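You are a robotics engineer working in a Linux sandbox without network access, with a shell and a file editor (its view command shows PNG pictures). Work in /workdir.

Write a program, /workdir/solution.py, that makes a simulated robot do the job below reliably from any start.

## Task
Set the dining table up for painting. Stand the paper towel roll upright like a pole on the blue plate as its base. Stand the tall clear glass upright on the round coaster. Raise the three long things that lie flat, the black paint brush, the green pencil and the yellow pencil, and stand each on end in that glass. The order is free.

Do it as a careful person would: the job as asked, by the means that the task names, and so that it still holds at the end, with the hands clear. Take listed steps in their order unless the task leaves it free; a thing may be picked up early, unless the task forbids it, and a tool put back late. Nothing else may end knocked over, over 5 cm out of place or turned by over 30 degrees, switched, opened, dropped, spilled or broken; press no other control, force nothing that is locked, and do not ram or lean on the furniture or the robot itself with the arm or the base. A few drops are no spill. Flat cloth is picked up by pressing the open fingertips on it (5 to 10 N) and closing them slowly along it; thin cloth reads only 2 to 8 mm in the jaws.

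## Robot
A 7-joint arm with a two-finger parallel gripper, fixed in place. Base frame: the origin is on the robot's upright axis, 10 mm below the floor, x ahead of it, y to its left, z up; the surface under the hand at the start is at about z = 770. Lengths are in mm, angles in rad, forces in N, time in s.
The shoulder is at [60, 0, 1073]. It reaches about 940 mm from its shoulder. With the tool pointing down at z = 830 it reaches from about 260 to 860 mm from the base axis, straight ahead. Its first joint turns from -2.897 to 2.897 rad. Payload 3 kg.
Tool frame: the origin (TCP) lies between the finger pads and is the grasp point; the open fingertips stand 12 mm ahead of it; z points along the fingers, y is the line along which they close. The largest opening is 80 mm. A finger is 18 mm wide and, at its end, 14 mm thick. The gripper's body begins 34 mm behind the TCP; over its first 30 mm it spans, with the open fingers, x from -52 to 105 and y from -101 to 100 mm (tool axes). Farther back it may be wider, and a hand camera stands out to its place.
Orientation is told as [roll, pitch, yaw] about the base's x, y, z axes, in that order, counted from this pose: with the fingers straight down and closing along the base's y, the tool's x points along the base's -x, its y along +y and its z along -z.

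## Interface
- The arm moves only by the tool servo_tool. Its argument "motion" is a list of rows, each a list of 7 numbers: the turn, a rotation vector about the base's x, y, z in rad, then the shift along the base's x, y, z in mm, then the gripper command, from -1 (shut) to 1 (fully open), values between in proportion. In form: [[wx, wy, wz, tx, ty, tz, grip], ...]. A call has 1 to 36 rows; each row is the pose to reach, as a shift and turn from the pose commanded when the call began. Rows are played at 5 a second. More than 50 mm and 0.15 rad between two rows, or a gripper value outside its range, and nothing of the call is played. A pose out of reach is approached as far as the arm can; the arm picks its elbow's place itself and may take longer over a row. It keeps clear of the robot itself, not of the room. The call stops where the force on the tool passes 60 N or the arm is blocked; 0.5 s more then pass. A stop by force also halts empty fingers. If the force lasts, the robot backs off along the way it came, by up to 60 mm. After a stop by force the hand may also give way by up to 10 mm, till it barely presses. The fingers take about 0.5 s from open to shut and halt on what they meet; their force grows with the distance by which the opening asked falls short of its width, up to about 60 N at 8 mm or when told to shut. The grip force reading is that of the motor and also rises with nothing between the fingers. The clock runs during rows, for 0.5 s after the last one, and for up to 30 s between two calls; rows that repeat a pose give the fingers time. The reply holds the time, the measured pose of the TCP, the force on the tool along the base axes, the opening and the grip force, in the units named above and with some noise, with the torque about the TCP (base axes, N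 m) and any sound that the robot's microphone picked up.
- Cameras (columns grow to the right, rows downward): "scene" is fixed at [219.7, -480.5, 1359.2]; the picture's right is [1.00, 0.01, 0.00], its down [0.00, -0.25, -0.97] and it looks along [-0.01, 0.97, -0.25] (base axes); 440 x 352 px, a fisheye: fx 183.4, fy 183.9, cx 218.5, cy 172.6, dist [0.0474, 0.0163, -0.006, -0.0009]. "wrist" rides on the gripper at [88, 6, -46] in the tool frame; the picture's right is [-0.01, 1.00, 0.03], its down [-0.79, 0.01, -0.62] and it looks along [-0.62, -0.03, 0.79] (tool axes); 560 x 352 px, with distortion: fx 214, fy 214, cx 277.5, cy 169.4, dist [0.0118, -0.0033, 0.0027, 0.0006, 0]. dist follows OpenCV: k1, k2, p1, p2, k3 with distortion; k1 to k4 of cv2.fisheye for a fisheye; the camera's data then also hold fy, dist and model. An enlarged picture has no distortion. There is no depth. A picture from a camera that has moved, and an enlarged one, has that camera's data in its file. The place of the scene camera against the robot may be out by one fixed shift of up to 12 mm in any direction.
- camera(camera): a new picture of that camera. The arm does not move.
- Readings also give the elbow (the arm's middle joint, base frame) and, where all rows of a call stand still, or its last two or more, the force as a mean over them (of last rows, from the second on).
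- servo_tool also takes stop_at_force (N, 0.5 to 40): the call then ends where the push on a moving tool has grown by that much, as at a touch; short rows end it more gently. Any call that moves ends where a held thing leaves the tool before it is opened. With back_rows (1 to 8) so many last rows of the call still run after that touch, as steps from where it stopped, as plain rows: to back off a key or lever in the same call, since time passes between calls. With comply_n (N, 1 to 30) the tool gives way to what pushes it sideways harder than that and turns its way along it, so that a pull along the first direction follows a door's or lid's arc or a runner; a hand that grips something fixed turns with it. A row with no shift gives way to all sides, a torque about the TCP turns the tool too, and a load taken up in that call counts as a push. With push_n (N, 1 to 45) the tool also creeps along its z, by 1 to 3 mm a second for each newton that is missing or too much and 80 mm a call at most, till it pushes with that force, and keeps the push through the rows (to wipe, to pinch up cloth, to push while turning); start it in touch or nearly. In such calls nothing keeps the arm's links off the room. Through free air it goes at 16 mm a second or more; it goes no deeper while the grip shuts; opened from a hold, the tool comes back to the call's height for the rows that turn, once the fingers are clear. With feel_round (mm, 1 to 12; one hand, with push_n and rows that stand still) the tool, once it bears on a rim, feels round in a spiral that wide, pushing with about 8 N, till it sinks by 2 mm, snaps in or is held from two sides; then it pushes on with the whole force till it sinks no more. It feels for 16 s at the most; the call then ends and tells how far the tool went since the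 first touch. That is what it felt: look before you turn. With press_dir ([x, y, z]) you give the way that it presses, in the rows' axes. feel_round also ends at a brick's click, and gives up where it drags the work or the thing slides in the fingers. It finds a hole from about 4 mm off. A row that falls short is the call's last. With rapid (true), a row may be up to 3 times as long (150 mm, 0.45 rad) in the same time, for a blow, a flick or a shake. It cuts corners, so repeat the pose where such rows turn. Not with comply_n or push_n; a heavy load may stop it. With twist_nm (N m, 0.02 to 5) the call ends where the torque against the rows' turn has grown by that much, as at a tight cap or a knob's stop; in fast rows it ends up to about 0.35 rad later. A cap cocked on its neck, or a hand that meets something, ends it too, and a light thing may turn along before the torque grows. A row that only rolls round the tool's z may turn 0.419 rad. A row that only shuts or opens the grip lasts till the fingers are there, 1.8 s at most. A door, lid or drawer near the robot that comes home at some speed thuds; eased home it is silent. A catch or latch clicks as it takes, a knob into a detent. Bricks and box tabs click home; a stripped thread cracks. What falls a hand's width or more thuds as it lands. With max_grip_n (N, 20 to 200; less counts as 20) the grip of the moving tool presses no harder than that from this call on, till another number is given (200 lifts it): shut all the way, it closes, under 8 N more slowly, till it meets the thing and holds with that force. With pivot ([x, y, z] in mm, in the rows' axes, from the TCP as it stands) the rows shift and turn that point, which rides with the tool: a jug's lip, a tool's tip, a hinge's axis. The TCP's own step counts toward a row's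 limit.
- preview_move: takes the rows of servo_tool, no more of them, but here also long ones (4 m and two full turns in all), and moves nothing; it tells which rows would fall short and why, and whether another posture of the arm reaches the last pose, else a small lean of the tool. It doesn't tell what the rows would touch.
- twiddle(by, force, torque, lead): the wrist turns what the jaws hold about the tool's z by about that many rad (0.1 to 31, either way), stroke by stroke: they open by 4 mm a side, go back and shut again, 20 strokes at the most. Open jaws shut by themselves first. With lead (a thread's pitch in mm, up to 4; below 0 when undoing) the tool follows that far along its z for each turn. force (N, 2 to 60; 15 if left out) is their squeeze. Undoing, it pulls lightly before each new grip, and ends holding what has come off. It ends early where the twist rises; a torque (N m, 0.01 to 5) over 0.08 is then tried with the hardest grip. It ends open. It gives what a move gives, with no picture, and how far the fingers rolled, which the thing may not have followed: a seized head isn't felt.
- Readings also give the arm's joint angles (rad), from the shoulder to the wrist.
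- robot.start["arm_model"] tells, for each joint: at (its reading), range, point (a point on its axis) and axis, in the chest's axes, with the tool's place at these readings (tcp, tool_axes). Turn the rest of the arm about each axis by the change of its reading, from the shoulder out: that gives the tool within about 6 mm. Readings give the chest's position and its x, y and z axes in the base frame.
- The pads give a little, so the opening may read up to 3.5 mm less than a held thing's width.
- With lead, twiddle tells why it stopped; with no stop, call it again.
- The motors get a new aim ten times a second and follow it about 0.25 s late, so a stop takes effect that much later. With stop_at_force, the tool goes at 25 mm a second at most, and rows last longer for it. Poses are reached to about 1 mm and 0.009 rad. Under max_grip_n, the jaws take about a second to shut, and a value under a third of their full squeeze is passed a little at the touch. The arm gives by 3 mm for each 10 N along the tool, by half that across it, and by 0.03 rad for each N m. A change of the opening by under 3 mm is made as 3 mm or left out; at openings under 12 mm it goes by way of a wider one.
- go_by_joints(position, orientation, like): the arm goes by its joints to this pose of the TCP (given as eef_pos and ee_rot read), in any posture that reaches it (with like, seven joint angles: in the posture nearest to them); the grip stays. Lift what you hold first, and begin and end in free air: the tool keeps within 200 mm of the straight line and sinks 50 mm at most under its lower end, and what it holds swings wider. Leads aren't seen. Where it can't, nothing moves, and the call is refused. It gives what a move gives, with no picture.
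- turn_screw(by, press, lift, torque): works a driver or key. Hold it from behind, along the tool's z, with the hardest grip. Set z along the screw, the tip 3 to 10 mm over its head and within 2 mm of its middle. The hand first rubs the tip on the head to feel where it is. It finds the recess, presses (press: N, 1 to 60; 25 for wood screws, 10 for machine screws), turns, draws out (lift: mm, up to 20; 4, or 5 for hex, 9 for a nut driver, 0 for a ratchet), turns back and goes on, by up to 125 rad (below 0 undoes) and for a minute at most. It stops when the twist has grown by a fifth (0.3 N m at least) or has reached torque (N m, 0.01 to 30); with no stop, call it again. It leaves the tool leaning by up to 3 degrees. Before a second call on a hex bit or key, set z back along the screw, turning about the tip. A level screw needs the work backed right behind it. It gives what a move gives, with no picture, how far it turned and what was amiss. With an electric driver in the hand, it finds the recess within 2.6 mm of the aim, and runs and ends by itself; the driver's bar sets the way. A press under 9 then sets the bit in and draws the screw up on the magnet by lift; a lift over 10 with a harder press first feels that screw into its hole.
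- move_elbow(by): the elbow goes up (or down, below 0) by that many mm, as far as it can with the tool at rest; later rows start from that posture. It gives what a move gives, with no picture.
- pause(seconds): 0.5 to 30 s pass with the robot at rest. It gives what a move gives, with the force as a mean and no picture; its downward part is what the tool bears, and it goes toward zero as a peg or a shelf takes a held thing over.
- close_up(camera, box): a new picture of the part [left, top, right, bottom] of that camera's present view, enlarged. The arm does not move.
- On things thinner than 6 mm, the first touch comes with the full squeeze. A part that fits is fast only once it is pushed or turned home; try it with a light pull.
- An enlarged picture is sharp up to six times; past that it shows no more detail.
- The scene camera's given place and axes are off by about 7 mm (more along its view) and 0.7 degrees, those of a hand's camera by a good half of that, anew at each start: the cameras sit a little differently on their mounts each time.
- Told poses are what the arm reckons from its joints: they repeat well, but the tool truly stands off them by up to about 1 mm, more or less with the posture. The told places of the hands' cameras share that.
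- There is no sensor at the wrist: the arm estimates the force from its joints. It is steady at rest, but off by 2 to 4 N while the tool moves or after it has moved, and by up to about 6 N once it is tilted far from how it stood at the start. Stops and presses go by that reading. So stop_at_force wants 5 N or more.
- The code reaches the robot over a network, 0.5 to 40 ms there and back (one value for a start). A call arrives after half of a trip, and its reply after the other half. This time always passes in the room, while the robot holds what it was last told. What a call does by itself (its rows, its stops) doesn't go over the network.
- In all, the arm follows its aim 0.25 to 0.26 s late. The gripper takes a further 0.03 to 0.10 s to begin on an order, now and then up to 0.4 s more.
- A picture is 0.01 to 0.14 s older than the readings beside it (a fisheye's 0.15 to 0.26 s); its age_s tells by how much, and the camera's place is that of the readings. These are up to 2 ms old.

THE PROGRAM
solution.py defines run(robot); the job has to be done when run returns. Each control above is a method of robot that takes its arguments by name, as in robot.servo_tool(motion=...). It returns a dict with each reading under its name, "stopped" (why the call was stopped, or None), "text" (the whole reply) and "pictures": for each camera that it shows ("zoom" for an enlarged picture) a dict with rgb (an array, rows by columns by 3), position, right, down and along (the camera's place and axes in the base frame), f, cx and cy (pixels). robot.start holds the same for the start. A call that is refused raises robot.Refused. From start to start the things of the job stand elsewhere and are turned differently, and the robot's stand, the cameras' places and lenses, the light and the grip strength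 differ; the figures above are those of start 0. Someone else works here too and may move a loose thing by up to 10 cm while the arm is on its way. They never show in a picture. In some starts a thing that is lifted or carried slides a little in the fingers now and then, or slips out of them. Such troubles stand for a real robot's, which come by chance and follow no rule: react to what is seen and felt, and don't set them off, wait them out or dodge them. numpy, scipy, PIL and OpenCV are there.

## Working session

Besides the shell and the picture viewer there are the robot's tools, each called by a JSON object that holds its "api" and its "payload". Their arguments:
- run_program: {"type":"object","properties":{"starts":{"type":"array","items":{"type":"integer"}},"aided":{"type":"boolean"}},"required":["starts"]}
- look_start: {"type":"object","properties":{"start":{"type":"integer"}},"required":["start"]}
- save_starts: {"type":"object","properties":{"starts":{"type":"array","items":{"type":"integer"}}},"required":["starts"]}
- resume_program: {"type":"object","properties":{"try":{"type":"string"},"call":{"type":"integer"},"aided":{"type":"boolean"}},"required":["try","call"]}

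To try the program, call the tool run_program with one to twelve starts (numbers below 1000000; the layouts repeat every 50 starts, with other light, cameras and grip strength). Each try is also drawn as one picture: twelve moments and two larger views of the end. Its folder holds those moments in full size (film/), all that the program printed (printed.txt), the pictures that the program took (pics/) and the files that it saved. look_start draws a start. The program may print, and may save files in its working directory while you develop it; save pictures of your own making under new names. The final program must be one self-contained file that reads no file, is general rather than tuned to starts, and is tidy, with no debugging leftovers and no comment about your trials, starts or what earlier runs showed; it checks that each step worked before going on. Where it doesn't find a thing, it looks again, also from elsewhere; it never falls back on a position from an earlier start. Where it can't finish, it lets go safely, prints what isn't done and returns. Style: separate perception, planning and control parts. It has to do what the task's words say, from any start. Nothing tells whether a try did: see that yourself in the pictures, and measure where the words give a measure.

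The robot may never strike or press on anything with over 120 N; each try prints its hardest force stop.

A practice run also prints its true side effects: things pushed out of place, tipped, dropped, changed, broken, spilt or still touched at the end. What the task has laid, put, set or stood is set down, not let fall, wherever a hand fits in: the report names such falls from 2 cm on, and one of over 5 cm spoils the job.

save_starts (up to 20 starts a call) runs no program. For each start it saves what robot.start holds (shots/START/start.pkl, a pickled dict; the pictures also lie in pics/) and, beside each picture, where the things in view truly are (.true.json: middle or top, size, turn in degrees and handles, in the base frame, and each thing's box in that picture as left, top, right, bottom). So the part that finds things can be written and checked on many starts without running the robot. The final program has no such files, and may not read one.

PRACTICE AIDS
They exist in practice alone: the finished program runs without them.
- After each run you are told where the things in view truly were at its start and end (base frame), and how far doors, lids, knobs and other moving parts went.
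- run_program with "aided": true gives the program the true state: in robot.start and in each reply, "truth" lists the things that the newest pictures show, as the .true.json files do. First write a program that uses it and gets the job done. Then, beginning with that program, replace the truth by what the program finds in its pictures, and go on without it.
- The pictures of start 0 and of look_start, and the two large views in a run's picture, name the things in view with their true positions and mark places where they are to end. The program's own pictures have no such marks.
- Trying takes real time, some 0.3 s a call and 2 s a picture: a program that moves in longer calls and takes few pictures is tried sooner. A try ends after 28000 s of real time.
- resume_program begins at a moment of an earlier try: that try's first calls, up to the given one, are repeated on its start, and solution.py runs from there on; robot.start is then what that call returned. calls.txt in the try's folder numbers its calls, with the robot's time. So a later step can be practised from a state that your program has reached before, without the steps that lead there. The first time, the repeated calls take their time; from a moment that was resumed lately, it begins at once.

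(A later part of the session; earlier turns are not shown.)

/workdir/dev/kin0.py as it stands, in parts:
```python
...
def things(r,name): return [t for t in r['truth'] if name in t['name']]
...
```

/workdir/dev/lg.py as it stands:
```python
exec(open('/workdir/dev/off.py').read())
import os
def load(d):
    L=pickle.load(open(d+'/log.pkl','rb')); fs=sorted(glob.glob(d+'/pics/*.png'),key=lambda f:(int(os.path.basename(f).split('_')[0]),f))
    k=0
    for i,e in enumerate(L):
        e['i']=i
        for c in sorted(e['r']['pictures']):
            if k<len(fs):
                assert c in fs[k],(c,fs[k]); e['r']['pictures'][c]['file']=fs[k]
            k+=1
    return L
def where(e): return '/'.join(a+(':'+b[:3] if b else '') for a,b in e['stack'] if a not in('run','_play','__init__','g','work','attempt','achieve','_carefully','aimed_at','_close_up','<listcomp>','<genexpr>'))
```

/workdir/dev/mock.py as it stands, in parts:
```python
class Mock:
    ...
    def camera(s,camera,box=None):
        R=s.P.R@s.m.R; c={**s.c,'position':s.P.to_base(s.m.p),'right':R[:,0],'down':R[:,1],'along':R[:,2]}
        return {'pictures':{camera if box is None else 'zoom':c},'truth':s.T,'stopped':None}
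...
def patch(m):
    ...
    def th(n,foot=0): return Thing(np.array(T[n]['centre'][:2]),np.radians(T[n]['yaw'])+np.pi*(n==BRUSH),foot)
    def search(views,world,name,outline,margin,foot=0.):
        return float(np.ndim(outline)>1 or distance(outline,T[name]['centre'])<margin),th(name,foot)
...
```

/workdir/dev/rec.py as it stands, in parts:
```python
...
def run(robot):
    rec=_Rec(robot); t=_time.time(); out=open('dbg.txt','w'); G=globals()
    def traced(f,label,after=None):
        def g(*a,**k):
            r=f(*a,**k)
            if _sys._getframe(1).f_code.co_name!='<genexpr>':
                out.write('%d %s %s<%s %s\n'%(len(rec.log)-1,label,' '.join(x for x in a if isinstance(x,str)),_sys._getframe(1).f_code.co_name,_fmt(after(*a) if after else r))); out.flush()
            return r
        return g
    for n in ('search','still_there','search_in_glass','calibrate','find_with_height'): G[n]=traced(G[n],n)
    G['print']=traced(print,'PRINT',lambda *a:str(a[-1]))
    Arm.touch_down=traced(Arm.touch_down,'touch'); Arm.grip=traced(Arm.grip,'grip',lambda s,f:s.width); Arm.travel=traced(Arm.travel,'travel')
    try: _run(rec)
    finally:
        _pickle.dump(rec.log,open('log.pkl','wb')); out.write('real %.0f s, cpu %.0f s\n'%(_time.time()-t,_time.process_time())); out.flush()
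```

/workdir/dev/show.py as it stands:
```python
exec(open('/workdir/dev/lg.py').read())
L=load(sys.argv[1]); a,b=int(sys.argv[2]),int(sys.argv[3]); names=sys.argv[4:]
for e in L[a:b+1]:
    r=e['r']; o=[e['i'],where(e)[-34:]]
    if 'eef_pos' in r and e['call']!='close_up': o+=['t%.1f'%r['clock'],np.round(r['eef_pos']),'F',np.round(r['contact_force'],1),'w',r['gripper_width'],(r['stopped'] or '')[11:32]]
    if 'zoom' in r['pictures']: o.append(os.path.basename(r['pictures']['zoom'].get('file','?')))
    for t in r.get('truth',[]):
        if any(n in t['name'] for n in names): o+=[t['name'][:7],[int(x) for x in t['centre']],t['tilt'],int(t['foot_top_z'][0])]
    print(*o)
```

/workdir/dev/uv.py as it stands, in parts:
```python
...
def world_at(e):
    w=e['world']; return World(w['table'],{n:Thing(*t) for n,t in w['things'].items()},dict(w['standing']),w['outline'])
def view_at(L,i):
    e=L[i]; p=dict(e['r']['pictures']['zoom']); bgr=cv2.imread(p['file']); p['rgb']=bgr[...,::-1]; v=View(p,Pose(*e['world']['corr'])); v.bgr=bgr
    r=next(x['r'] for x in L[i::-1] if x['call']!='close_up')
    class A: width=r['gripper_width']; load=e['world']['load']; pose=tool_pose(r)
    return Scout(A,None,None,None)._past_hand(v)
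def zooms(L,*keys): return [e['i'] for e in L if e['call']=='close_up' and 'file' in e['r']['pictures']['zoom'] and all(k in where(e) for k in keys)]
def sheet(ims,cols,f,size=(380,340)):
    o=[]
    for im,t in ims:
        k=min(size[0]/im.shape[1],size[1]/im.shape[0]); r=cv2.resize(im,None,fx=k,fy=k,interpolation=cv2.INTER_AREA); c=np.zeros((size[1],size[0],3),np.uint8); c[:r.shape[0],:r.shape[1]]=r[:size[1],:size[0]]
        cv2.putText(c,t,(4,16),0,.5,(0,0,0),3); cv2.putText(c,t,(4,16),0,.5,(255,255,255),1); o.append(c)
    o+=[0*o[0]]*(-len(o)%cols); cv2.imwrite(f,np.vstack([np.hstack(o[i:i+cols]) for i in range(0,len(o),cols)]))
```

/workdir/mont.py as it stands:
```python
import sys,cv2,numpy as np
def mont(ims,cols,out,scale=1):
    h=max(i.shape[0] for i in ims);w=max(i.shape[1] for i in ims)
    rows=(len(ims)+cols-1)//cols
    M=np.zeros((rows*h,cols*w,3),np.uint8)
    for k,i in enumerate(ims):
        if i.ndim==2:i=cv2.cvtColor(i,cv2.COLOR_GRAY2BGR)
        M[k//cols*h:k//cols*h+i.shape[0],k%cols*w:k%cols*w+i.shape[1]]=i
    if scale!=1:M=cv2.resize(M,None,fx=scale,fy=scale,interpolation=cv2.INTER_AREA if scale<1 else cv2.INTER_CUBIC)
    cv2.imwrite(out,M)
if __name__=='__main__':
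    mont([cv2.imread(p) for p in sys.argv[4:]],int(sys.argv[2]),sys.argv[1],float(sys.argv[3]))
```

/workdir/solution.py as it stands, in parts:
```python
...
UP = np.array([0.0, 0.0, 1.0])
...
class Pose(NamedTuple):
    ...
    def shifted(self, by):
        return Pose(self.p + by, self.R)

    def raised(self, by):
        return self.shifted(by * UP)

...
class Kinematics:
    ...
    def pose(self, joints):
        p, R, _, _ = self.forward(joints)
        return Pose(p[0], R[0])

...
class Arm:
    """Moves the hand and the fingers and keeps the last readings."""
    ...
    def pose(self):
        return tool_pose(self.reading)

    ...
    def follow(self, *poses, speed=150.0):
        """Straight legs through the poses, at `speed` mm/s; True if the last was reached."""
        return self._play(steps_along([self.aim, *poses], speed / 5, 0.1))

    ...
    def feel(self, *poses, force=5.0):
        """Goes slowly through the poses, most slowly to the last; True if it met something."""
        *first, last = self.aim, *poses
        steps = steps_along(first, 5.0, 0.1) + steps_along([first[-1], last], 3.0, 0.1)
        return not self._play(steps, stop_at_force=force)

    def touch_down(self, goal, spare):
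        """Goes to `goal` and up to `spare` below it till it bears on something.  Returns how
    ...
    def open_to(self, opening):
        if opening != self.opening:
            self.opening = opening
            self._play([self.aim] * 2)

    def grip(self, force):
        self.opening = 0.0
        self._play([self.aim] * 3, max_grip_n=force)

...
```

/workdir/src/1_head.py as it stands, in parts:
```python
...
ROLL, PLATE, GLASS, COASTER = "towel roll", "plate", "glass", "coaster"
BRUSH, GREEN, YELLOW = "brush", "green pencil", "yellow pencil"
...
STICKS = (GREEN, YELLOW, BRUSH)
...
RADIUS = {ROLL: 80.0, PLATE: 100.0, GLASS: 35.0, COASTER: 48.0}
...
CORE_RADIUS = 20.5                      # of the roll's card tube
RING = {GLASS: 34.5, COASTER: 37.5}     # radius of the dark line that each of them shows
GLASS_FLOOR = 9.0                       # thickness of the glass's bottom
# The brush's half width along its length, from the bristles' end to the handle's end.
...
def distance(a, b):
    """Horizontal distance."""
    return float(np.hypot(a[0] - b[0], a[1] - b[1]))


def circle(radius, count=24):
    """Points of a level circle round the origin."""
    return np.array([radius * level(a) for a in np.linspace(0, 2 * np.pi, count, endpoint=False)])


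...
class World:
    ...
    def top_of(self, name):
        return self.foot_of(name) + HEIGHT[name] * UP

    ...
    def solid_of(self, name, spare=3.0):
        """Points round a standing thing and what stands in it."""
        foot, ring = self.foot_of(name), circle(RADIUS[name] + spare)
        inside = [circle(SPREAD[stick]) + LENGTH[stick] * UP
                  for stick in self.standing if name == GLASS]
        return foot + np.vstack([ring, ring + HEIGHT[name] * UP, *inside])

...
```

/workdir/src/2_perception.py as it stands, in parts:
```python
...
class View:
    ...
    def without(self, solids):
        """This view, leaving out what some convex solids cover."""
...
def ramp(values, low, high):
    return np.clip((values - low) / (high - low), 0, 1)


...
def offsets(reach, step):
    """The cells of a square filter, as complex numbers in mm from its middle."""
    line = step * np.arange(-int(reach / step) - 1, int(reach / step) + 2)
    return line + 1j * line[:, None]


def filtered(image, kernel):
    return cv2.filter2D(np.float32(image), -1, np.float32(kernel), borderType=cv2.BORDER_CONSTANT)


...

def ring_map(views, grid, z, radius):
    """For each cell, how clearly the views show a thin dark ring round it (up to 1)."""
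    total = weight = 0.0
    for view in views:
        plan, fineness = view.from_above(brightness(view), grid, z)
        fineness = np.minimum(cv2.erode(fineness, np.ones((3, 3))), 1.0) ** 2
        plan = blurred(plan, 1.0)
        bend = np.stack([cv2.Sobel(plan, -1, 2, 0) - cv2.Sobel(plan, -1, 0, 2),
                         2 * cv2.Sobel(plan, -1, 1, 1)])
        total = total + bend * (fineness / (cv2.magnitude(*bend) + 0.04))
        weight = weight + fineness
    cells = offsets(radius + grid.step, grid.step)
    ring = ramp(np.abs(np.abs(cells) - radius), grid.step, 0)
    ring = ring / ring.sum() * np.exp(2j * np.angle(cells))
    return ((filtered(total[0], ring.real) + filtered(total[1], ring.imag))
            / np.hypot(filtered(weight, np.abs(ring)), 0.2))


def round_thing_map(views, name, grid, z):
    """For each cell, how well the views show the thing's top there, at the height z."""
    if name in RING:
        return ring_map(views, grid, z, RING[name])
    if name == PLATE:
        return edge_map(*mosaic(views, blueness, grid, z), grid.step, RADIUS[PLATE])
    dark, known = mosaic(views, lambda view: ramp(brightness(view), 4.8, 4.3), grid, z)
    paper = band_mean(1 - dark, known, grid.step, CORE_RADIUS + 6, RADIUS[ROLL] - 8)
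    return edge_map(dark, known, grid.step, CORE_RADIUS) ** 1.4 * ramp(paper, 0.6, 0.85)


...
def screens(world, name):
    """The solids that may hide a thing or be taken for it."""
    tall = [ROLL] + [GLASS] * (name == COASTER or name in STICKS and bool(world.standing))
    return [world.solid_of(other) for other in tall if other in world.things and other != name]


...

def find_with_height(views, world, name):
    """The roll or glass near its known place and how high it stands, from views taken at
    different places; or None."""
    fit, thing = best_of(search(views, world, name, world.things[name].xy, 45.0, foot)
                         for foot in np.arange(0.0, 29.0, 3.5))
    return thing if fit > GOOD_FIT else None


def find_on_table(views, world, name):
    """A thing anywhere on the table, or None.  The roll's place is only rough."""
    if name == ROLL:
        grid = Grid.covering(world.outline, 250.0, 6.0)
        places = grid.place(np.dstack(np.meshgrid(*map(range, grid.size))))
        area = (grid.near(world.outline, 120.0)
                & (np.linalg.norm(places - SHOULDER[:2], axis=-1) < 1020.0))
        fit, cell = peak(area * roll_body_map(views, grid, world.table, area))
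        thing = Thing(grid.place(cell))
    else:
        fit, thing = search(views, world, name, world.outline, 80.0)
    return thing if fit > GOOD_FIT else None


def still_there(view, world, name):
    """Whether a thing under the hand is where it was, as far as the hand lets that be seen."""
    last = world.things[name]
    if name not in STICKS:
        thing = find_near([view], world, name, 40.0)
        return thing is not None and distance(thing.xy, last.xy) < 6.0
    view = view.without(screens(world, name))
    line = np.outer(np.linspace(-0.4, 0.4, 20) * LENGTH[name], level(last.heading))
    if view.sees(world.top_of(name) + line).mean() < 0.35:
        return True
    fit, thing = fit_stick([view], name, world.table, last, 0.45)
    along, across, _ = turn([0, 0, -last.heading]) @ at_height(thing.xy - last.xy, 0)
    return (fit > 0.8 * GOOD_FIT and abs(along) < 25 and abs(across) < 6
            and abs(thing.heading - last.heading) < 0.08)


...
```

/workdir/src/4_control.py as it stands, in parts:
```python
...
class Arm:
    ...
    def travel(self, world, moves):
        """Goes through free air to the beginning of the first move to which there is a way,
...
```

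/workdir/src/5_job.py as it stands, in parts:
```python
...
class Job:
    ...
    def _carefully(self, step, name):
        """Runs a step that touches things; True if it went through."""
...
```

{"api": "resume_program", "payload": {"try": "015_start400", "call": 101, "aided": true}}

```text
start 400: the program ran to its end; ended at 147 s after 4 calls; force stops 0; side effects: water glass is still touched; picture: runs/019_start400/film.png
truly, at the start (base frame, mm): paper towel roll middle [930.0, -127.0, 909.0], turned -68.0 degrees; waffle plate middle [463.0, -316.0, 782.0], turned 75.0 degrees; water glass middle [827.0, 341.0, 840.0], turned -133.0 degrees; coaster middle [672.0, -10.0, 773.0], turned -169.0 degrees; paint brush middle [405.0, -22.0, 778.0], turned -22.0 degrees; pencil middle [536.0, 393.0, 774.0], turned -68.0 degrees; pencil middle [413.0, 271.0, 774.0], turned 69.0 degrees
truly, at the end (base frame, mm): paper towel roll middle [463.0, -316.0, 924.0], turned -119.0 degrees; waffle plate middle [463.0, -316.0, 782.0], turned 75.0 degrees; water glass middle [791.0, 260.0, 840.0], turned -133.0 degrees; coaster middle [672.0, -10.0, 773.0], turned -169.0 degrees; paint brush middle [405.0, -22.0, 778.0], turned -22.0 degrees; pencil middle [536.0, 393.0, 774.0], turned -68.0 degrees; pencil middle [413.0, 271.0, 774.0], turned 69.0 degrees
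t140.9 [827.4 340.6 895.2] [-0.5, 1.4, -5.1] 70.4  ([828.0, 341.0, 843.0], 0)
t145.4 [790.8 259.4 892.4] [0.9, 0.3, -0.2] 70.4 row 20: the force on the tool ([791.0, 260.0, 840.0], 0)
t147.0 [790.9 259.4 892.4] [1.2, 0.1, 0.7] 70.4  ([791.0, 260.0, 840.0], 0)
```

```bash
cd /workdir && cat > dev/e7.py <<'E'

def run(robot):
    arm=Arm(robot,None); g=arm.aim
    def st():
        t=[t for t in arm.reading.get('truth',[]) if 'roll' in t['name']][0]
        return '%d°%s w%.0f'%(t['tilt'],np.round((np.array(t['centre'])-arm.pose.p)@np.column_stack([np.cross(g.R[:,1],UP),g.R[:,1],UP])).astype(int),arm.width)
    robot.camera(camera='wrist')
    for force,deeper in ((35,0),(50,0),(70,0),(25,0),(35,6),(50,6),(35,0)):
        arm.follow(g.raised(-deeper),speed=30); arm.grip(force); o=[force,deeper,arm.reading['finger_force'],st()]
        ok=arm.follow(arm.aim.raised(30),speed=50); o.append(st())
        a=arm.aim; b=a.shifted(np.array([-30,-50,0])); ok=ok and not arm.feel(b,a,a,force=8); o.append(st())
        if ok: ok=arm.follow(b,a,speed=100); o.append(st())
        if not ok: o.append(arm.reading['stopped'])
        o.append(arm.touch_down(g.raised(-deeper),8)); arm.open_to(arm.width+6); arm.open_to(72); arm.follow(g,speed=30); print(*o)
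E
cat src/[1-4]*.py dev/e7.py > solution.py
```

```text
(no output)
```

{"api": "resume_program", "payload": {"try": "015_start422", "call": 97, "aided": true}}

```text
start 422: the program ran to its end; ended at 240 s after 72 calls; force stops 5, the hardest at 76 N; side effects: none; picture: runs/020_start422/film.png
truly, at the start (base frame, mm): paper towel roll middle [860.0, 296.0, 892.0], turned 21.0 degrees; waffle plate middle [620.0, -186.0, 765.0], turned -74.0 degrees; water glass middle [669.0, 338.0, 823.0], turned -3.0 degrees; coaster middle [632.0, 122.0, 756.0], turned -123.0 degrees; paint brush middle [459.0, -218.0, 761.0], turned -103.0 degrees; pencil middle [723.0, 483.0, 757.0], turned 141.0 degrees; pencil middle [471.0, 211.0, 757.0], turned -81.0 degrees
truly, at the end (base frame, mm): paper towel roll middle [820.0, 131.0, 884.0], turned -17.0 degrees; waffle plate middle [620.0, -186.0, 765.0], turned -74.0 degrees; water glass middle [669.0, 338.0, 823.0], turned -3.0 degrees; coaster middle [632.0, 122.0, 756.0], turned -123.0 degrees; paint brush middle [459.0, -218.0, 761.0], turned -103.0 degrees; pencil middle [471.0, 211.0, 757.0], turned -81.0 degrees
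35 0 24.2 0°[   0  -49 -126] w55 0°[   0  -48 -128] w52 0°[   0  -49 -127] w52 0°[   0  -48 -128] w52 2.7999999999999545
50 0 51.3 0°[   0  -48 -125] w52 0°[   0  -49 -124] w52 0°[   0  -48 -125] w52 3°[  -8  -48 -128] w51 7.2000000000000455
70 0 46.1 2°[  -8  -49 -124] w53 6°[  -8  -48 -158] w24 6°[  -8  -48 -158] w24 None 28.5
25 0 0.0 0°[ -13  -34 -149] w41 0°[ -13  -35 -171] w20 0°[ -13  -35 -171] w20 None 28.40000000000009
35 6 41.8 0°[ -14  -34 -144] w0 0°[ -14  -35 -158] w0 0°[ -14  -35 -158] w0 None 34.200000000000045
50 6 42.3 0°[ -15  -36 -138] w0 0°[ -14  -36 -145] w0 0°[ -14  -36 -145] w0 None 28.299999999999955
35 0 0.7 0°[ -16  -36 -146] w1 0°[ -16  -36 -164] w1 0°[ -15  -36 -165] w1 0°[ -15  -36 -165] w1 28.200000000000045
```

```bash
cd /workdir && export OMP_NUM_THREADS=1 OPENBLAS_NUM_THREADS=1 && grep -v "travel.*look_at\|travel.*_views_from\|coaster\|^[0-9]* calib" runs/015_start410/dbg.txt | sed -n '36,200p' | sed 's/search //; s/towel //; s/<find_near//; s/<find_on_table/:T/; s/ h0 f/ f/; s/<_carefully.*//; s/<<dictcomp>//; s/search_in_glass/IN/; s/ pencil//' | tr '\n' ';'; cat > /tmp/z.py <<'E'
exec(open('/workdir/dev/uv.py').read())
L=load('runs/015_start410'); ims=[(view_at(L,i).bgr,'410:%d'%i) for i in zooms(L,'look_into_glass')[:10]]
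ims+=[(view_at(L,i).bgr,'410:%d'%i) for i in zooms(L,'_insert')[:3]]
sheet(ims,5,'v/z.png',(380,240))
E
python /tmp/z.py
```

```text
99 grip <_take_column 71.00;103 touch <_set_column 0.07;185 plate 0.76 (621.8 -249.3 f0.0);187 roll 0.84 (620.4 -250.7 f14.0);298 plate 0.85 (620.9 -252.4 f0.0);300 roll 0.79 (620.5 -251.0 f14.0);414 green 0.90 (642.8 462.1 h122 f0.0);416 travel <_approach Move(c2.0 h302 t0.30);417 still_there green<confirm True;418 touch <_fingers_to_table 0.72;420 grip <_take_stick 6.10;422 PRINT green: the arm was stopped: the held thing left the tool; the commanded pose is now the measured one;428 IN green<look_into_glass 0.38 [[21, 8, 9], [0, -39, 173]];430 IN green<look_into_glass 0.20 [[21, 8, 9], [0, -39, 173]];432 IN green<look_into_glass 0.12 [[13, 7, 9], [-33, 21, 174]];434 IN green<look_into_glass 0.13 [[13, 7, 9], [-33, 21, 174]];439 green:T 0.31 (974.1 -117.1 h161 f0.0);444 green:T 0.84 (700.0 251.5 h124 f0.0);446 green 0.73 (700.9 250.3 h124 f0.0);448 travel <_approach Move(c1.8 h304 t0.50);449 still_there green<confirm True;450 touch <_fingers_to_table 0.50;452 grip <_take_stick 5.80;455 glass 0.92 (548.6 -44.4 f7.0);456 travel <_insert Move(c1.3 h15 t0.50);458 touch <_insert 0.76;466 IN green<look_into_glass 0.76 [[-22, 0, 9], [-31, -5, 181]];468 IN green<look_into_glass 0.48 [[7, -13, 9], [-38, -6, 175]];470 yellow 0.88 (404.1 277.8 h119 f0.0);472 travel <_approach Move(c2.1 h299 t0.50);473 still_there yellow<confirm True;474 touch <_fingers_to_table 0.40;476 grip <_take_stick 6.00;479 glass 0.90 (548.9 -44.7 f7.0);482 travel <_insert Move(c1.4 h0 t0.50);484 touch <_insert 0.78;492 IN green<look_into_glass 0.78 [[-4, 22, 9], [30, -27, 170]];492 IN yellow<look_into_glass 0.96 [[-11, 19, 9], [-19, 7, 180]];494 IN green<look_into_glass 0.67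 [[-22, 0, 9], [34, -22, 170]];494 IN yellow<look_into_glass 0.85 [[21, -8, 9], [-33, 24, 169]];497 brush 0.88 (438.6 -390.4 h314 f0.0);500 travel <_approach Move(c7.4 h314 t0.50);501 still_there brush<confirm True;502 touch <_fingers_to_table 0.70;504 grip <_take_stick 50.20;509 glass 0.83 (548.7 -44.9 f7.0);511 travel <_insert Move(c5.9 h15 t0.50);519 touch <_insert 0.42;528 IN green<look_into_glass 0.52 [[0, 15, 9], [22, -33, 173]];528 IN yellow<look_into_glass 0.86 [[-4, 22, 9], [38, -1, 174]];528 IN brush<look_into_glass 0.89 [[-7, 13, 9], [22, -51, 217]];530 IN green<look_into_glass 0.27 [[-13, 8, 9], [13, -38, 173]];530 IN yellow<look_into_glass 0.86 [[-17, 14, 9], [13, -38, 170]];530 IN brush<look_into_glass 0.86 [[-8, 0, 9], [22, 29, 225]];532 IN green<look_into_glass 0.28 [[11, -19, 9], [20, 34, 172]];532 IN yellow<look_into_glass 0.84 [[-21, 8, 9], [6, -27, 175]];532 IN brush<look_into_glass 0.86 [[4, 7, 9], [31, -5, 227]];534 IN green<look_into_glass 0.28 [[11, -19, 9], [20, 34, 172]];534 IN yellow<look_into_glass 0.74 [[-21, 8, 9], [6, -27, 175]];534 IN brush<look_into_glass 0.85 [[0, 0, 9], [24, 42, 224]];536 plate 0.77 (621.9 -249.8 f0.0);538 roll 0.80 (620.1 -250.8 f14.0);606 IN green<look_into_glass 0.54 [[0, 15, 9], [22, -33, 173]];606 IN yellow<look_into_glass 0.90 [[-4, 22, 9], [38, -1, 174]];606 IN brush<look_into_glass 0.89 [[-7, 13, 9], [22, -51, 217]];608 IN green<look_into_glass 0.29 [[0, 15, 9], [22, -33, 173]];608 IN yellow<look_into_glass 0.86 [[-17, 14, 9], [13, -38, 170]];608 IN brush<look_into_glass 0.86 [[-8, 0, 9], [20, -8, 227]];610 IN green<look_into_glass 0.27 [[11, -19, 9], [20, 34, 172]];610 IN yellow<look_into_glass 0.84 [[-21, 8, 9], [6, -27, 175]];610 IN brush<look_into_glass 0.85 [[4, 7, 9], [31, -5, 227]];612 IN green<look_into_glass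 0.33 [[0, 0, 9], [38, 0, 177]];612 IN yellow<look_into_glass 0.73 [[-21, 8, 9], [6, -27, 175]];612 IN brush<look_into_glass 0.86 [[8, 0, 9], [27, -9, 228]];612 PRINT Not in place: glass, green<run Not in place: glass, green pencil;real 1057 s, cpu 54 s;
```

View /workdir/v/z.png

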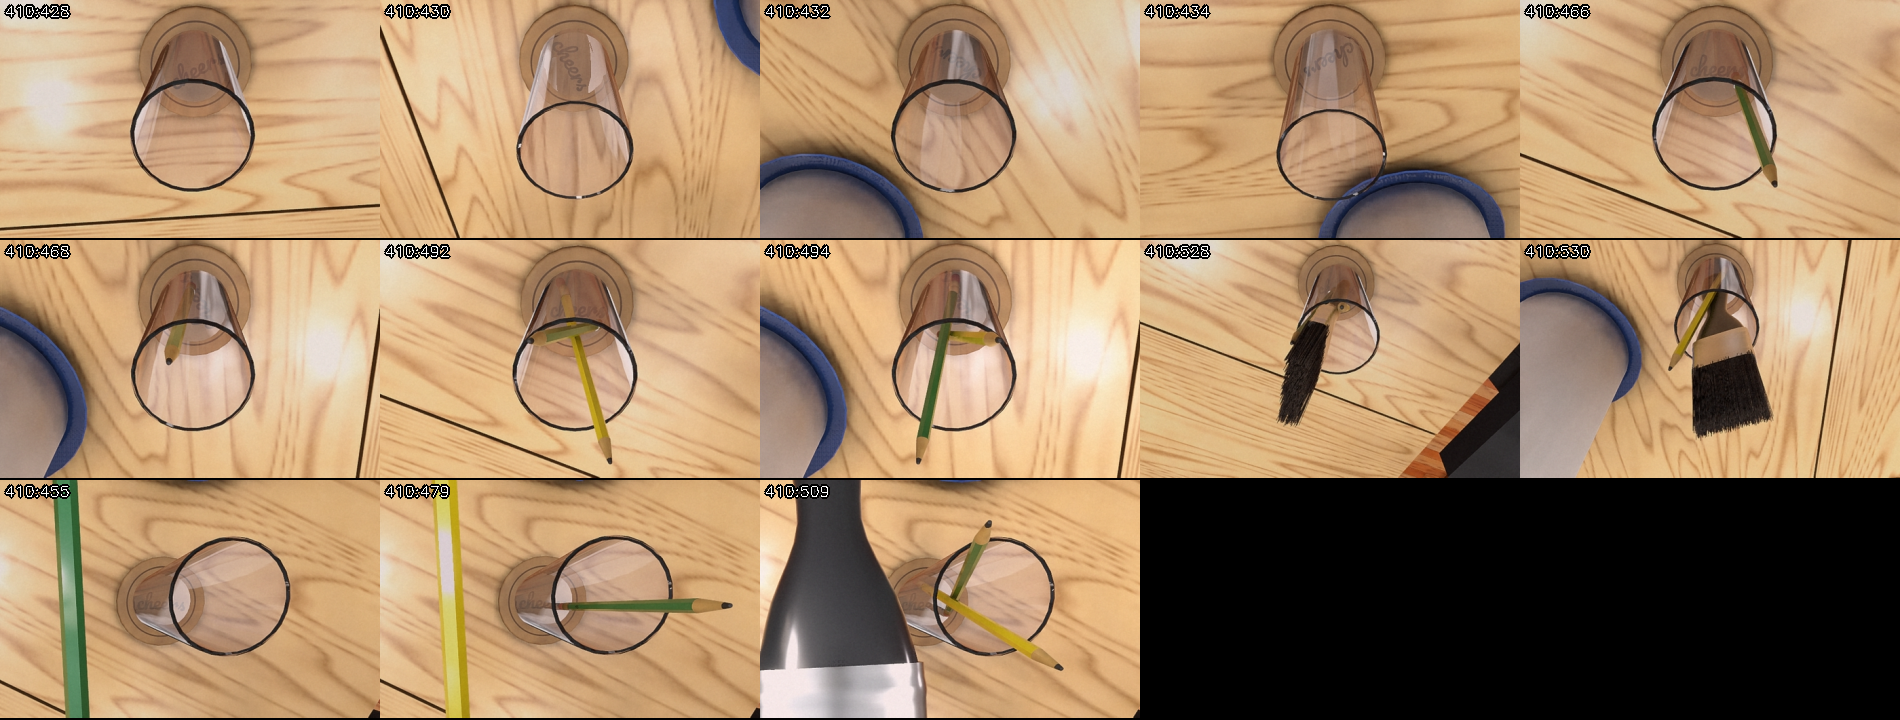

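```bash
cd /workdir && export OMP_NUM_THREADS=1 OPENBLAS_NUM_THREADS=1 && cat > dev/d.sh <<'E'
#!/bin/bash
# d.sh RUN from to [exclude-regex]
awk -v a=$2 -v b=$3 '$1>=a && $1<=b' /workdir/runs/$1/dbg.txt | grep -v "travel.*look_at\|travel.*_views_from\|^[0-9]* calib\|confirm True\|_take_column None\|${4:-XXXX}" | sed 's/search //; s/towel //g; s/<find_near//; s/<find_on_table/:T/; s/ h0 f/ f/; s/ f0.0//; s/<_carefully.*//; s/<<dictcomp>//; s/search_in_glass/IN/; s/ pencil//g; s/<look_into_glass//; s/, /,/g' | tr '\n' ';'; echo
E
chmod +x dev/d.sh; dev/d.sh 015_start401 132 175; dev/d.sh 015_start422 280 440 coaster; grep -B8 "stand 0" runs/015_start401/dbg.txt | cut -c1-100
```

```text
133 glass 0.93 (596.4 -64.7 f7.0);133 PRINT glass: no grasp brings it onto its base;138 coaster 0.47 (823.9 -339.6);142 coaster 0.62 (823.1 -355.5);145 coaster 0.48 (825.6 -343.4);147 glass 0.24 (542.8 -20.9);151 glass 0.45 (692.9 -212.5);153 glass 0.29 (532.5 -20.4);157 glass 0.30 (571.3 -219.6);159 glass 0.40 (494.2 -44.3);163 glass 0.33 (476.5 -222.5);168 glass:T 0.74 (602.4 -136.9);170 glass 0.77 (595.3 -62.0);172 glass 0.30 (490.9 -74.4);
288 plate 0.86 (619.7 -186.7);290 roll 0.62 (822.3 149.0);292 travel <_approach Move(c1.5 h300 t0.15);293 roll 0.76 (821.5 149.9);295 grip <_take_column 54.20;298 plate<base_has_moved 0.93 (620.3 -186.0);299 touch <_set_column -1.41;305 plate 0.88 (620.2 -189.5);307 roll 0.66 (620.0 -186.5 f14.0);369 plate 0.89 (621.1 -189.3);371 roll 0.61 (619.6 -186.5 f14.0);376 glass 0.89 (633.0 120.4 f7.0);382 glass 0.27 (585.8 69.5);386 glass 0.38 (631.9 -47.7);388 glass 0.31 (565.6 87.2);392 glass 0.47 (657.3 -51.9);394 glass 0.24 (536.1 72.2);398 glass 0.28 (698.0 -28.3);403 glass:T 0.85 (632.8 125.0);405 glass 0.33 (607.4 29.8);409 glass 0.42 (631.8 -16.2);411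 glass 0.32 (564.2 90.0);415 glass 0.46 (656.9 -49.9);417 glass 0.25 (536.2 74.0);421 glass 0.30 (631.0 124.8);426 glass:T 0.86 (632.9 124.8);426 PRINT glass<attempt the glass was not seen clearly;428 green 0.89 (722.1 482.3 h141);430 travel <_approach Move(c2.4 h321 t0.50);432 touch <_fingers_to_table 0.66;434 grip <_take_stick 5.70;437 glass 0.27 (732.8 131.6);
486 travel <_views_from Move(c1.2 h0 t0.00)
490 search green pencil<find_on_table 0.91 (806.0 230.1 h17 f0.0)
491 travel <look_at Move(c0.7 h0 t0.00)
492 search green pencil<find_near 0.90 (805.3 228.6 h17 f0.0)
494 travel <_approach Move(c1.5 h17 t0.30)
495 still_there green pencil<confirm True
496 touch <_fingers_to_table 0.62
498 grip <_take_stick 0.00
498 PRINT green pencil: the fingers stand 0 mm apart<_carefully green pencil: the fingers stand 0 mm
```

```bash
cd /workdir && export OMP_NUM_THREADS=1 OPENBLAS_NUM_THREADS=1 && python dev/show.py runs/015_start401 494 503; dev/d.sh 015_start401 499 512; python dev/show.py runs/015_start410 511 525; cat > /tmp/z.py <<'E'
exec(open('/workdir/dev/uv.py').read())
L=load('runs/015_start401'); ims=[]
def add(i,n):
    v=view_at(L,i); v=v.without(screens(world_at(L[i]),n)); im=v.bgr.copy(); im[v.clear<.5]//=2; ims.append((im,str(i)))
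for i in (133,147,172): add(i,GLASS)
for i in (495,): add(i,GREEN)
print(L[147]['world']['things'][GLASS])
L=load('runs/015_start422')
for i in (376,382,388,405): add(i,GLASS)
sheet(ims,4,'v/z.png',(380,240))
E
python /tmp/z.py
```

```text
494 gre/_approach:gre/travel/_swing_to t438.5 [740. 208. 827.] F [-0.8  1.1 -1. ] w 26.4 
495 proach:gre/confirm:gre/view_of:gre 534_zoom.png
496 /_fingers_to_table/touch_down/feel t442.6 [740. 208. 768.] F [-0.1  2.8 -0.1] w 26.4 row 18: the force on 
497 :gre/_fingers_to_table/move/follow t443.3 [740. 208. 768.] F [ 0.1  2.9 -0.6] w 26.4 
498 ove_stick:gre/_take_stick:gre/grip t444.7 [740. 208. 768.] F [ 0.2  2.8 -0.5] w 0.0 
499 recover:gre/holds_something t446.2 [740. 208. 768.] F [ 0.2  2.7 -0.4] w 0.0 
500 recover:gre/_withdraw/follow t447.7 [740. 208. 828.] F [-1.3  3.6 -0.9] w 0.0 
501 recover:gre/_withdraw/open_to t449.0 [740. 208. 828.] F [0.2 3.1 1.2] w 79.9 
502 e:gre/look_at:gre/travel/_swing_to t450.2 [ 781.  241. 1007.] F [-1.6  0.9 -2.4] w 79.9 
503 locate:gre/look_at:gre/view_of:gre 542_zoom.png
503 green 0.91 (816.2 291.5 h17);505 green 0.91 (814.8 291.4 h17);507 travel <_approach Move(c1.5 h17 t0.30);509 touch <_fingers_to_table 0.82;511 grip <_take_stick 6.20;
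511 k:bru/_insert:bru/travel/_swing_to t538.4 [ 557.  -42. 1151.] F [-0.1 -2.8 -0.4] w 50.2 
512 ck:bru/_insert:bru/touch_down/feel t546.1 [558. -43. 971.] F [-0.3 -2.7  0.1] w 50.2 
513 ck:bru/_insert:bru/touch_down/feel t547.1 [558. -43. 970.] F [ 0.  -3.   1.3] w 50.2 row 2: the force on t
514 :bru/_insert:bru/touch_down/follow t547.8 [558. -43. 972.] F [-0.3 -2.9 -2.1] w 50.2 
515 ck:bru/_insert:bru/touch_down/feel t550.0 [558. -42. 953.] F [-0.1 -2.4  0.4] w 50.2 row 8: the force on t
516 :bru/_insert:bru/touch_down/follow t550.7 [558. -42. 955.] F [-0.2 -2.1 -1.8] w 50.2 
517 ck:bru/_insert:bru/touch_down/feel t552.2 [558. -43. 951.] F [ 0.5 -2.5  1.1] w 50.2 row 5: the force on t
518 :bru/_insert:bru/touch_down/follow t553.0 [558. -43. 954.] F [ 0.3 -3.5 -2.1] w 50.2 
519 ck:bru/_insert:bru/touch_down/feel t554.6 [558. -42. 946.] F [-0.3 -3.2 -0.8] w 50.2 row 6: the force on t
520 _stick:bru/_insert:bru/move/follow t555.4 [557. -42. 947.] F [ 0.2 -2.8 -1.7] w 50.2 
521 u/_insert:bru/_release:bru/open_to t556.5 [557. -42. 947.] F [ 0.  -2.8 -1. ] w 56.2 
522 u/_insert:bru/_release:bru/open_to t557.4 [557. -42. 947.] F [-0.1 -2.7 -1. ] w 64.2 
523 _stick:bru/_insert:bru/move/follow t559.3 [620. -26. 985.] F [ 1.1 -2.  -1.9] w 64.2 
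524 k:bru/_insert:bru/_withdraw/follow t560.9 [ 619.  -26. 1046.] F [ 0.8 -1.8 -1.6] w 64.2 
525 :bru/_insert:bru/_withdraw/open_to t562.0 [ 619.  -25. 1045.] F [ 0.6 -1.7 -1.5] w 80.0 
(array([596.38926468, -64.71256352]), 0.0, 0.0)
```

View /workdir/v/z.png

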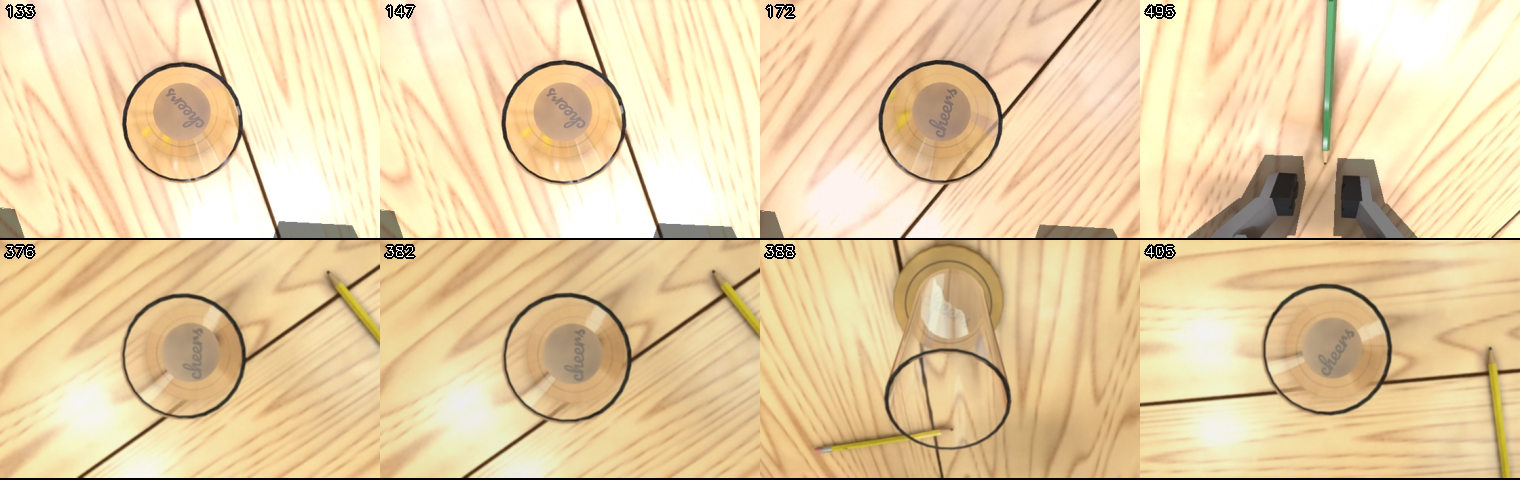

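```bash
cd /workdir && export OMP_NUM_THREADS=1 OPENBLAS_NUM_THREADS=1 && cat > dev/ed.py <<'E'
def load_src(n):
    global p,s
    import glob; p=glob.glob('/workdir/src/%d_*'%n)[0]; s=open(p).read()
def save(): open(p,'w').write(s)
def rep(a,b):
    global s
    assert s.count(a)==1,(s.count(a),a); s=s.replace(a,b); save()
def between(a,b,new):
    global s
    assert s.count(a)==1,(s.count(a),a); i=s.index(a); j=s.index(b,i) if b else len(s); s=s[:i]+new+s[j:]; save()
E
python - <<'E'
exec(open('dev/ed.py').read())
load_src(1)
rep('''RING = {GLASS: 34.5, COASTER: 37.5}     # radius of the dark line that each of them shows
''','''RING = {GLASS: 34.5, COASTER: 37.5}     # radius of the dark line that each of them shows
''')
load_src(2)
rep('''def ring_map(views, grid, z, radius):
    """For each cell, how clearly the views show a thin dark ring round it (up to 1)."""''','''def ring_map(views, grid, z, radii):
    """For each cell, how clearly the views show a thin dark ring with one of these radii round
    it (up to 1)."""''')
between('    cells = offsets(radius + grid.step, grid.step)','def round_thing_map','''    cells, fits = offsets(max(radii) + grid.step, grid.step), []
    for radius in radii:
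        ring = ramp(np.abs(np.abs(cells) - radius), grid.step, 0)
        ring = ring / ring.sum() * np.exp(2j * np.angle(cells))
        fits.append((filtered(total[0], ring.real) + filtered(total[1], ring.imag))
                    / np.hypot(filtered(weight, np.abs(ring)), 0.2))
    return np.max(fits, 0)


''')
rep('''        return ring_map(views, grid, z, RING[name])
''','''        doubt = np.linspace(-1.8, 1.8, 7) if name == GLASS else np.zeros(1)
        return ring_map(views, grid, z, RING[name] + doubt)
''')
between('''    tall = [ROLL] + [GLASS]''','def search(views','''    solids = [world.solid_of(ROLL)] if name != ROLL and ROLL in world.things else []
    if name == COASTER and GLASS in world.things:
        solids.append(world.top_of(GLASS) + circle(RADIUS[GLASS] + 5))
    if name in STICKS and world.standing:
        solids.append(world.solid_of(GLASS))
    return solids


''')
between('def find_with_height','def find_on_table','')
rep('distance(thing.xy, last.xy) < 6.0','distance(thing.xy, last.xy) < RADIUS[name] / 7')
E
cat > /tmp/z.py <<'E'
exec(open('/workdir/dev/uv.py').read())
for d,co,ii in ((422,(632,122),(163,169,175)),(401,(596,-65),(96,102,108)),(410,(548,-44),(108,114,120,428,430,466,492,494,528,530,532,534))):
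    L=load('runs/015_start%d'%d); o=[]
    for i in ii:
        w=world_at(L[i]); f,t=search([view_at(L,i)],w,COASTER,np.array(co,float),110); f2,t2=search([view_at(L,i)],w,GLASS,np.array(co,float),110,7.); o.append('%.2f %.1f (g %.2f %.1f)'%(f,distance(t.xy,co),f2,distance(t2.xy,co)))
    print(d,*o,sep=' | '); o=[]
    for i in zooms(L,'view_of:tow')[:5]:
        w=world_at(L[i]); v=view_at(L,i); q=[]
        for CORE_RADIUS in (19,19.5,20,20.5,21): q.append('%.2f'%search([v],w,ROLL,w.things[ROLL].xy,110,w.things[ROLL].foot)[0])
        o.append(' '.join(q))
    print('   roll',*o,sep=' | ')
    if d==401: print('   wrong foot',[search([view_at(L,i)],world_at(L[i]),GLASS,np.array(co,float),110)[0] for i in (147,153,172)], 'false coaster',[search([view_at(L,i)],world_at(L[i]),COASTER,np.array((825.,-343)),50)[0] for i in (129,131)]); sheet([(view_at(L,i).bgr,'') for i in (129,139,140,141,142)],5,'v/z.png',(380,240))
E
python /tmp/z.py
```

```text
422 | 0.42 1.9 (g 0.31 72.8) | 0.42 1.3 (g 0.63 2.3) | 0.52 1.5 (g 0.81 3.2)
   roll | 0.91 0.85 0.73 0.59 0.43 | 0.90 0.80 0.67 0.52 0.36 | 0.91 0.86 0.75 0.61 0.46 | 0.89 0.82 0.70 0.55 0.39 | 0.90 0.81 0.68 0.54 0.38
401 | 0.43 2.2 (g 0.71 1.3) | 0.48 1.9 (g 0.24 110.3) | 0.48 1.4 (g 0.69 1.5)
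   roll | 0.90 0.87 0.77 0.63 0.48 | 0.90 0.87 0.76 0.62 0.48 | 0.88 0.90 0.85 0.74 0.63 | 0.88 0.84 0.74 0.60 0.45 | 0.92 0.88 0.76 0.62 0.47
   wrong foot [0.9249070882797241, 0.9260403513908386, 0.9355092644691467] false coaster [0.4802706241607666, 0.4917416274547577]
410 | 0.47 1.4 (g 0.71 1.0) | 0.49 2.0 (g 0.35 54.9) | 0.48 1.4 (g 0.90 1.3) | 0.76 0.2 (g 0.94 1.2) | 0.63 1.3 (g 0.89 1.3) | 0.71 0.5 (g 0.92 1.7) | 0.73 0.8 (g 0.90 1.4) | 0.76 1.2 (g 0.89 1.7) | 0.74 0.6 (g 0.70 3.3) | 0.66 0.9 (g 0.66 3.2) | 0.58 1.7 (g 0.72 3.4) | 0.54 0.4 (g 0.73 3.1)
   roll | 0.86 0.88 0.82 0.72 0.60 | 0.84 0.87 0.83 0.75 0.63 | 0.69 0.78 0.84 0.88 0.85 | 0.77 0.83 0.84 0.82 0.74 | 0.77 0.83 0.85 0.84 0.75
```

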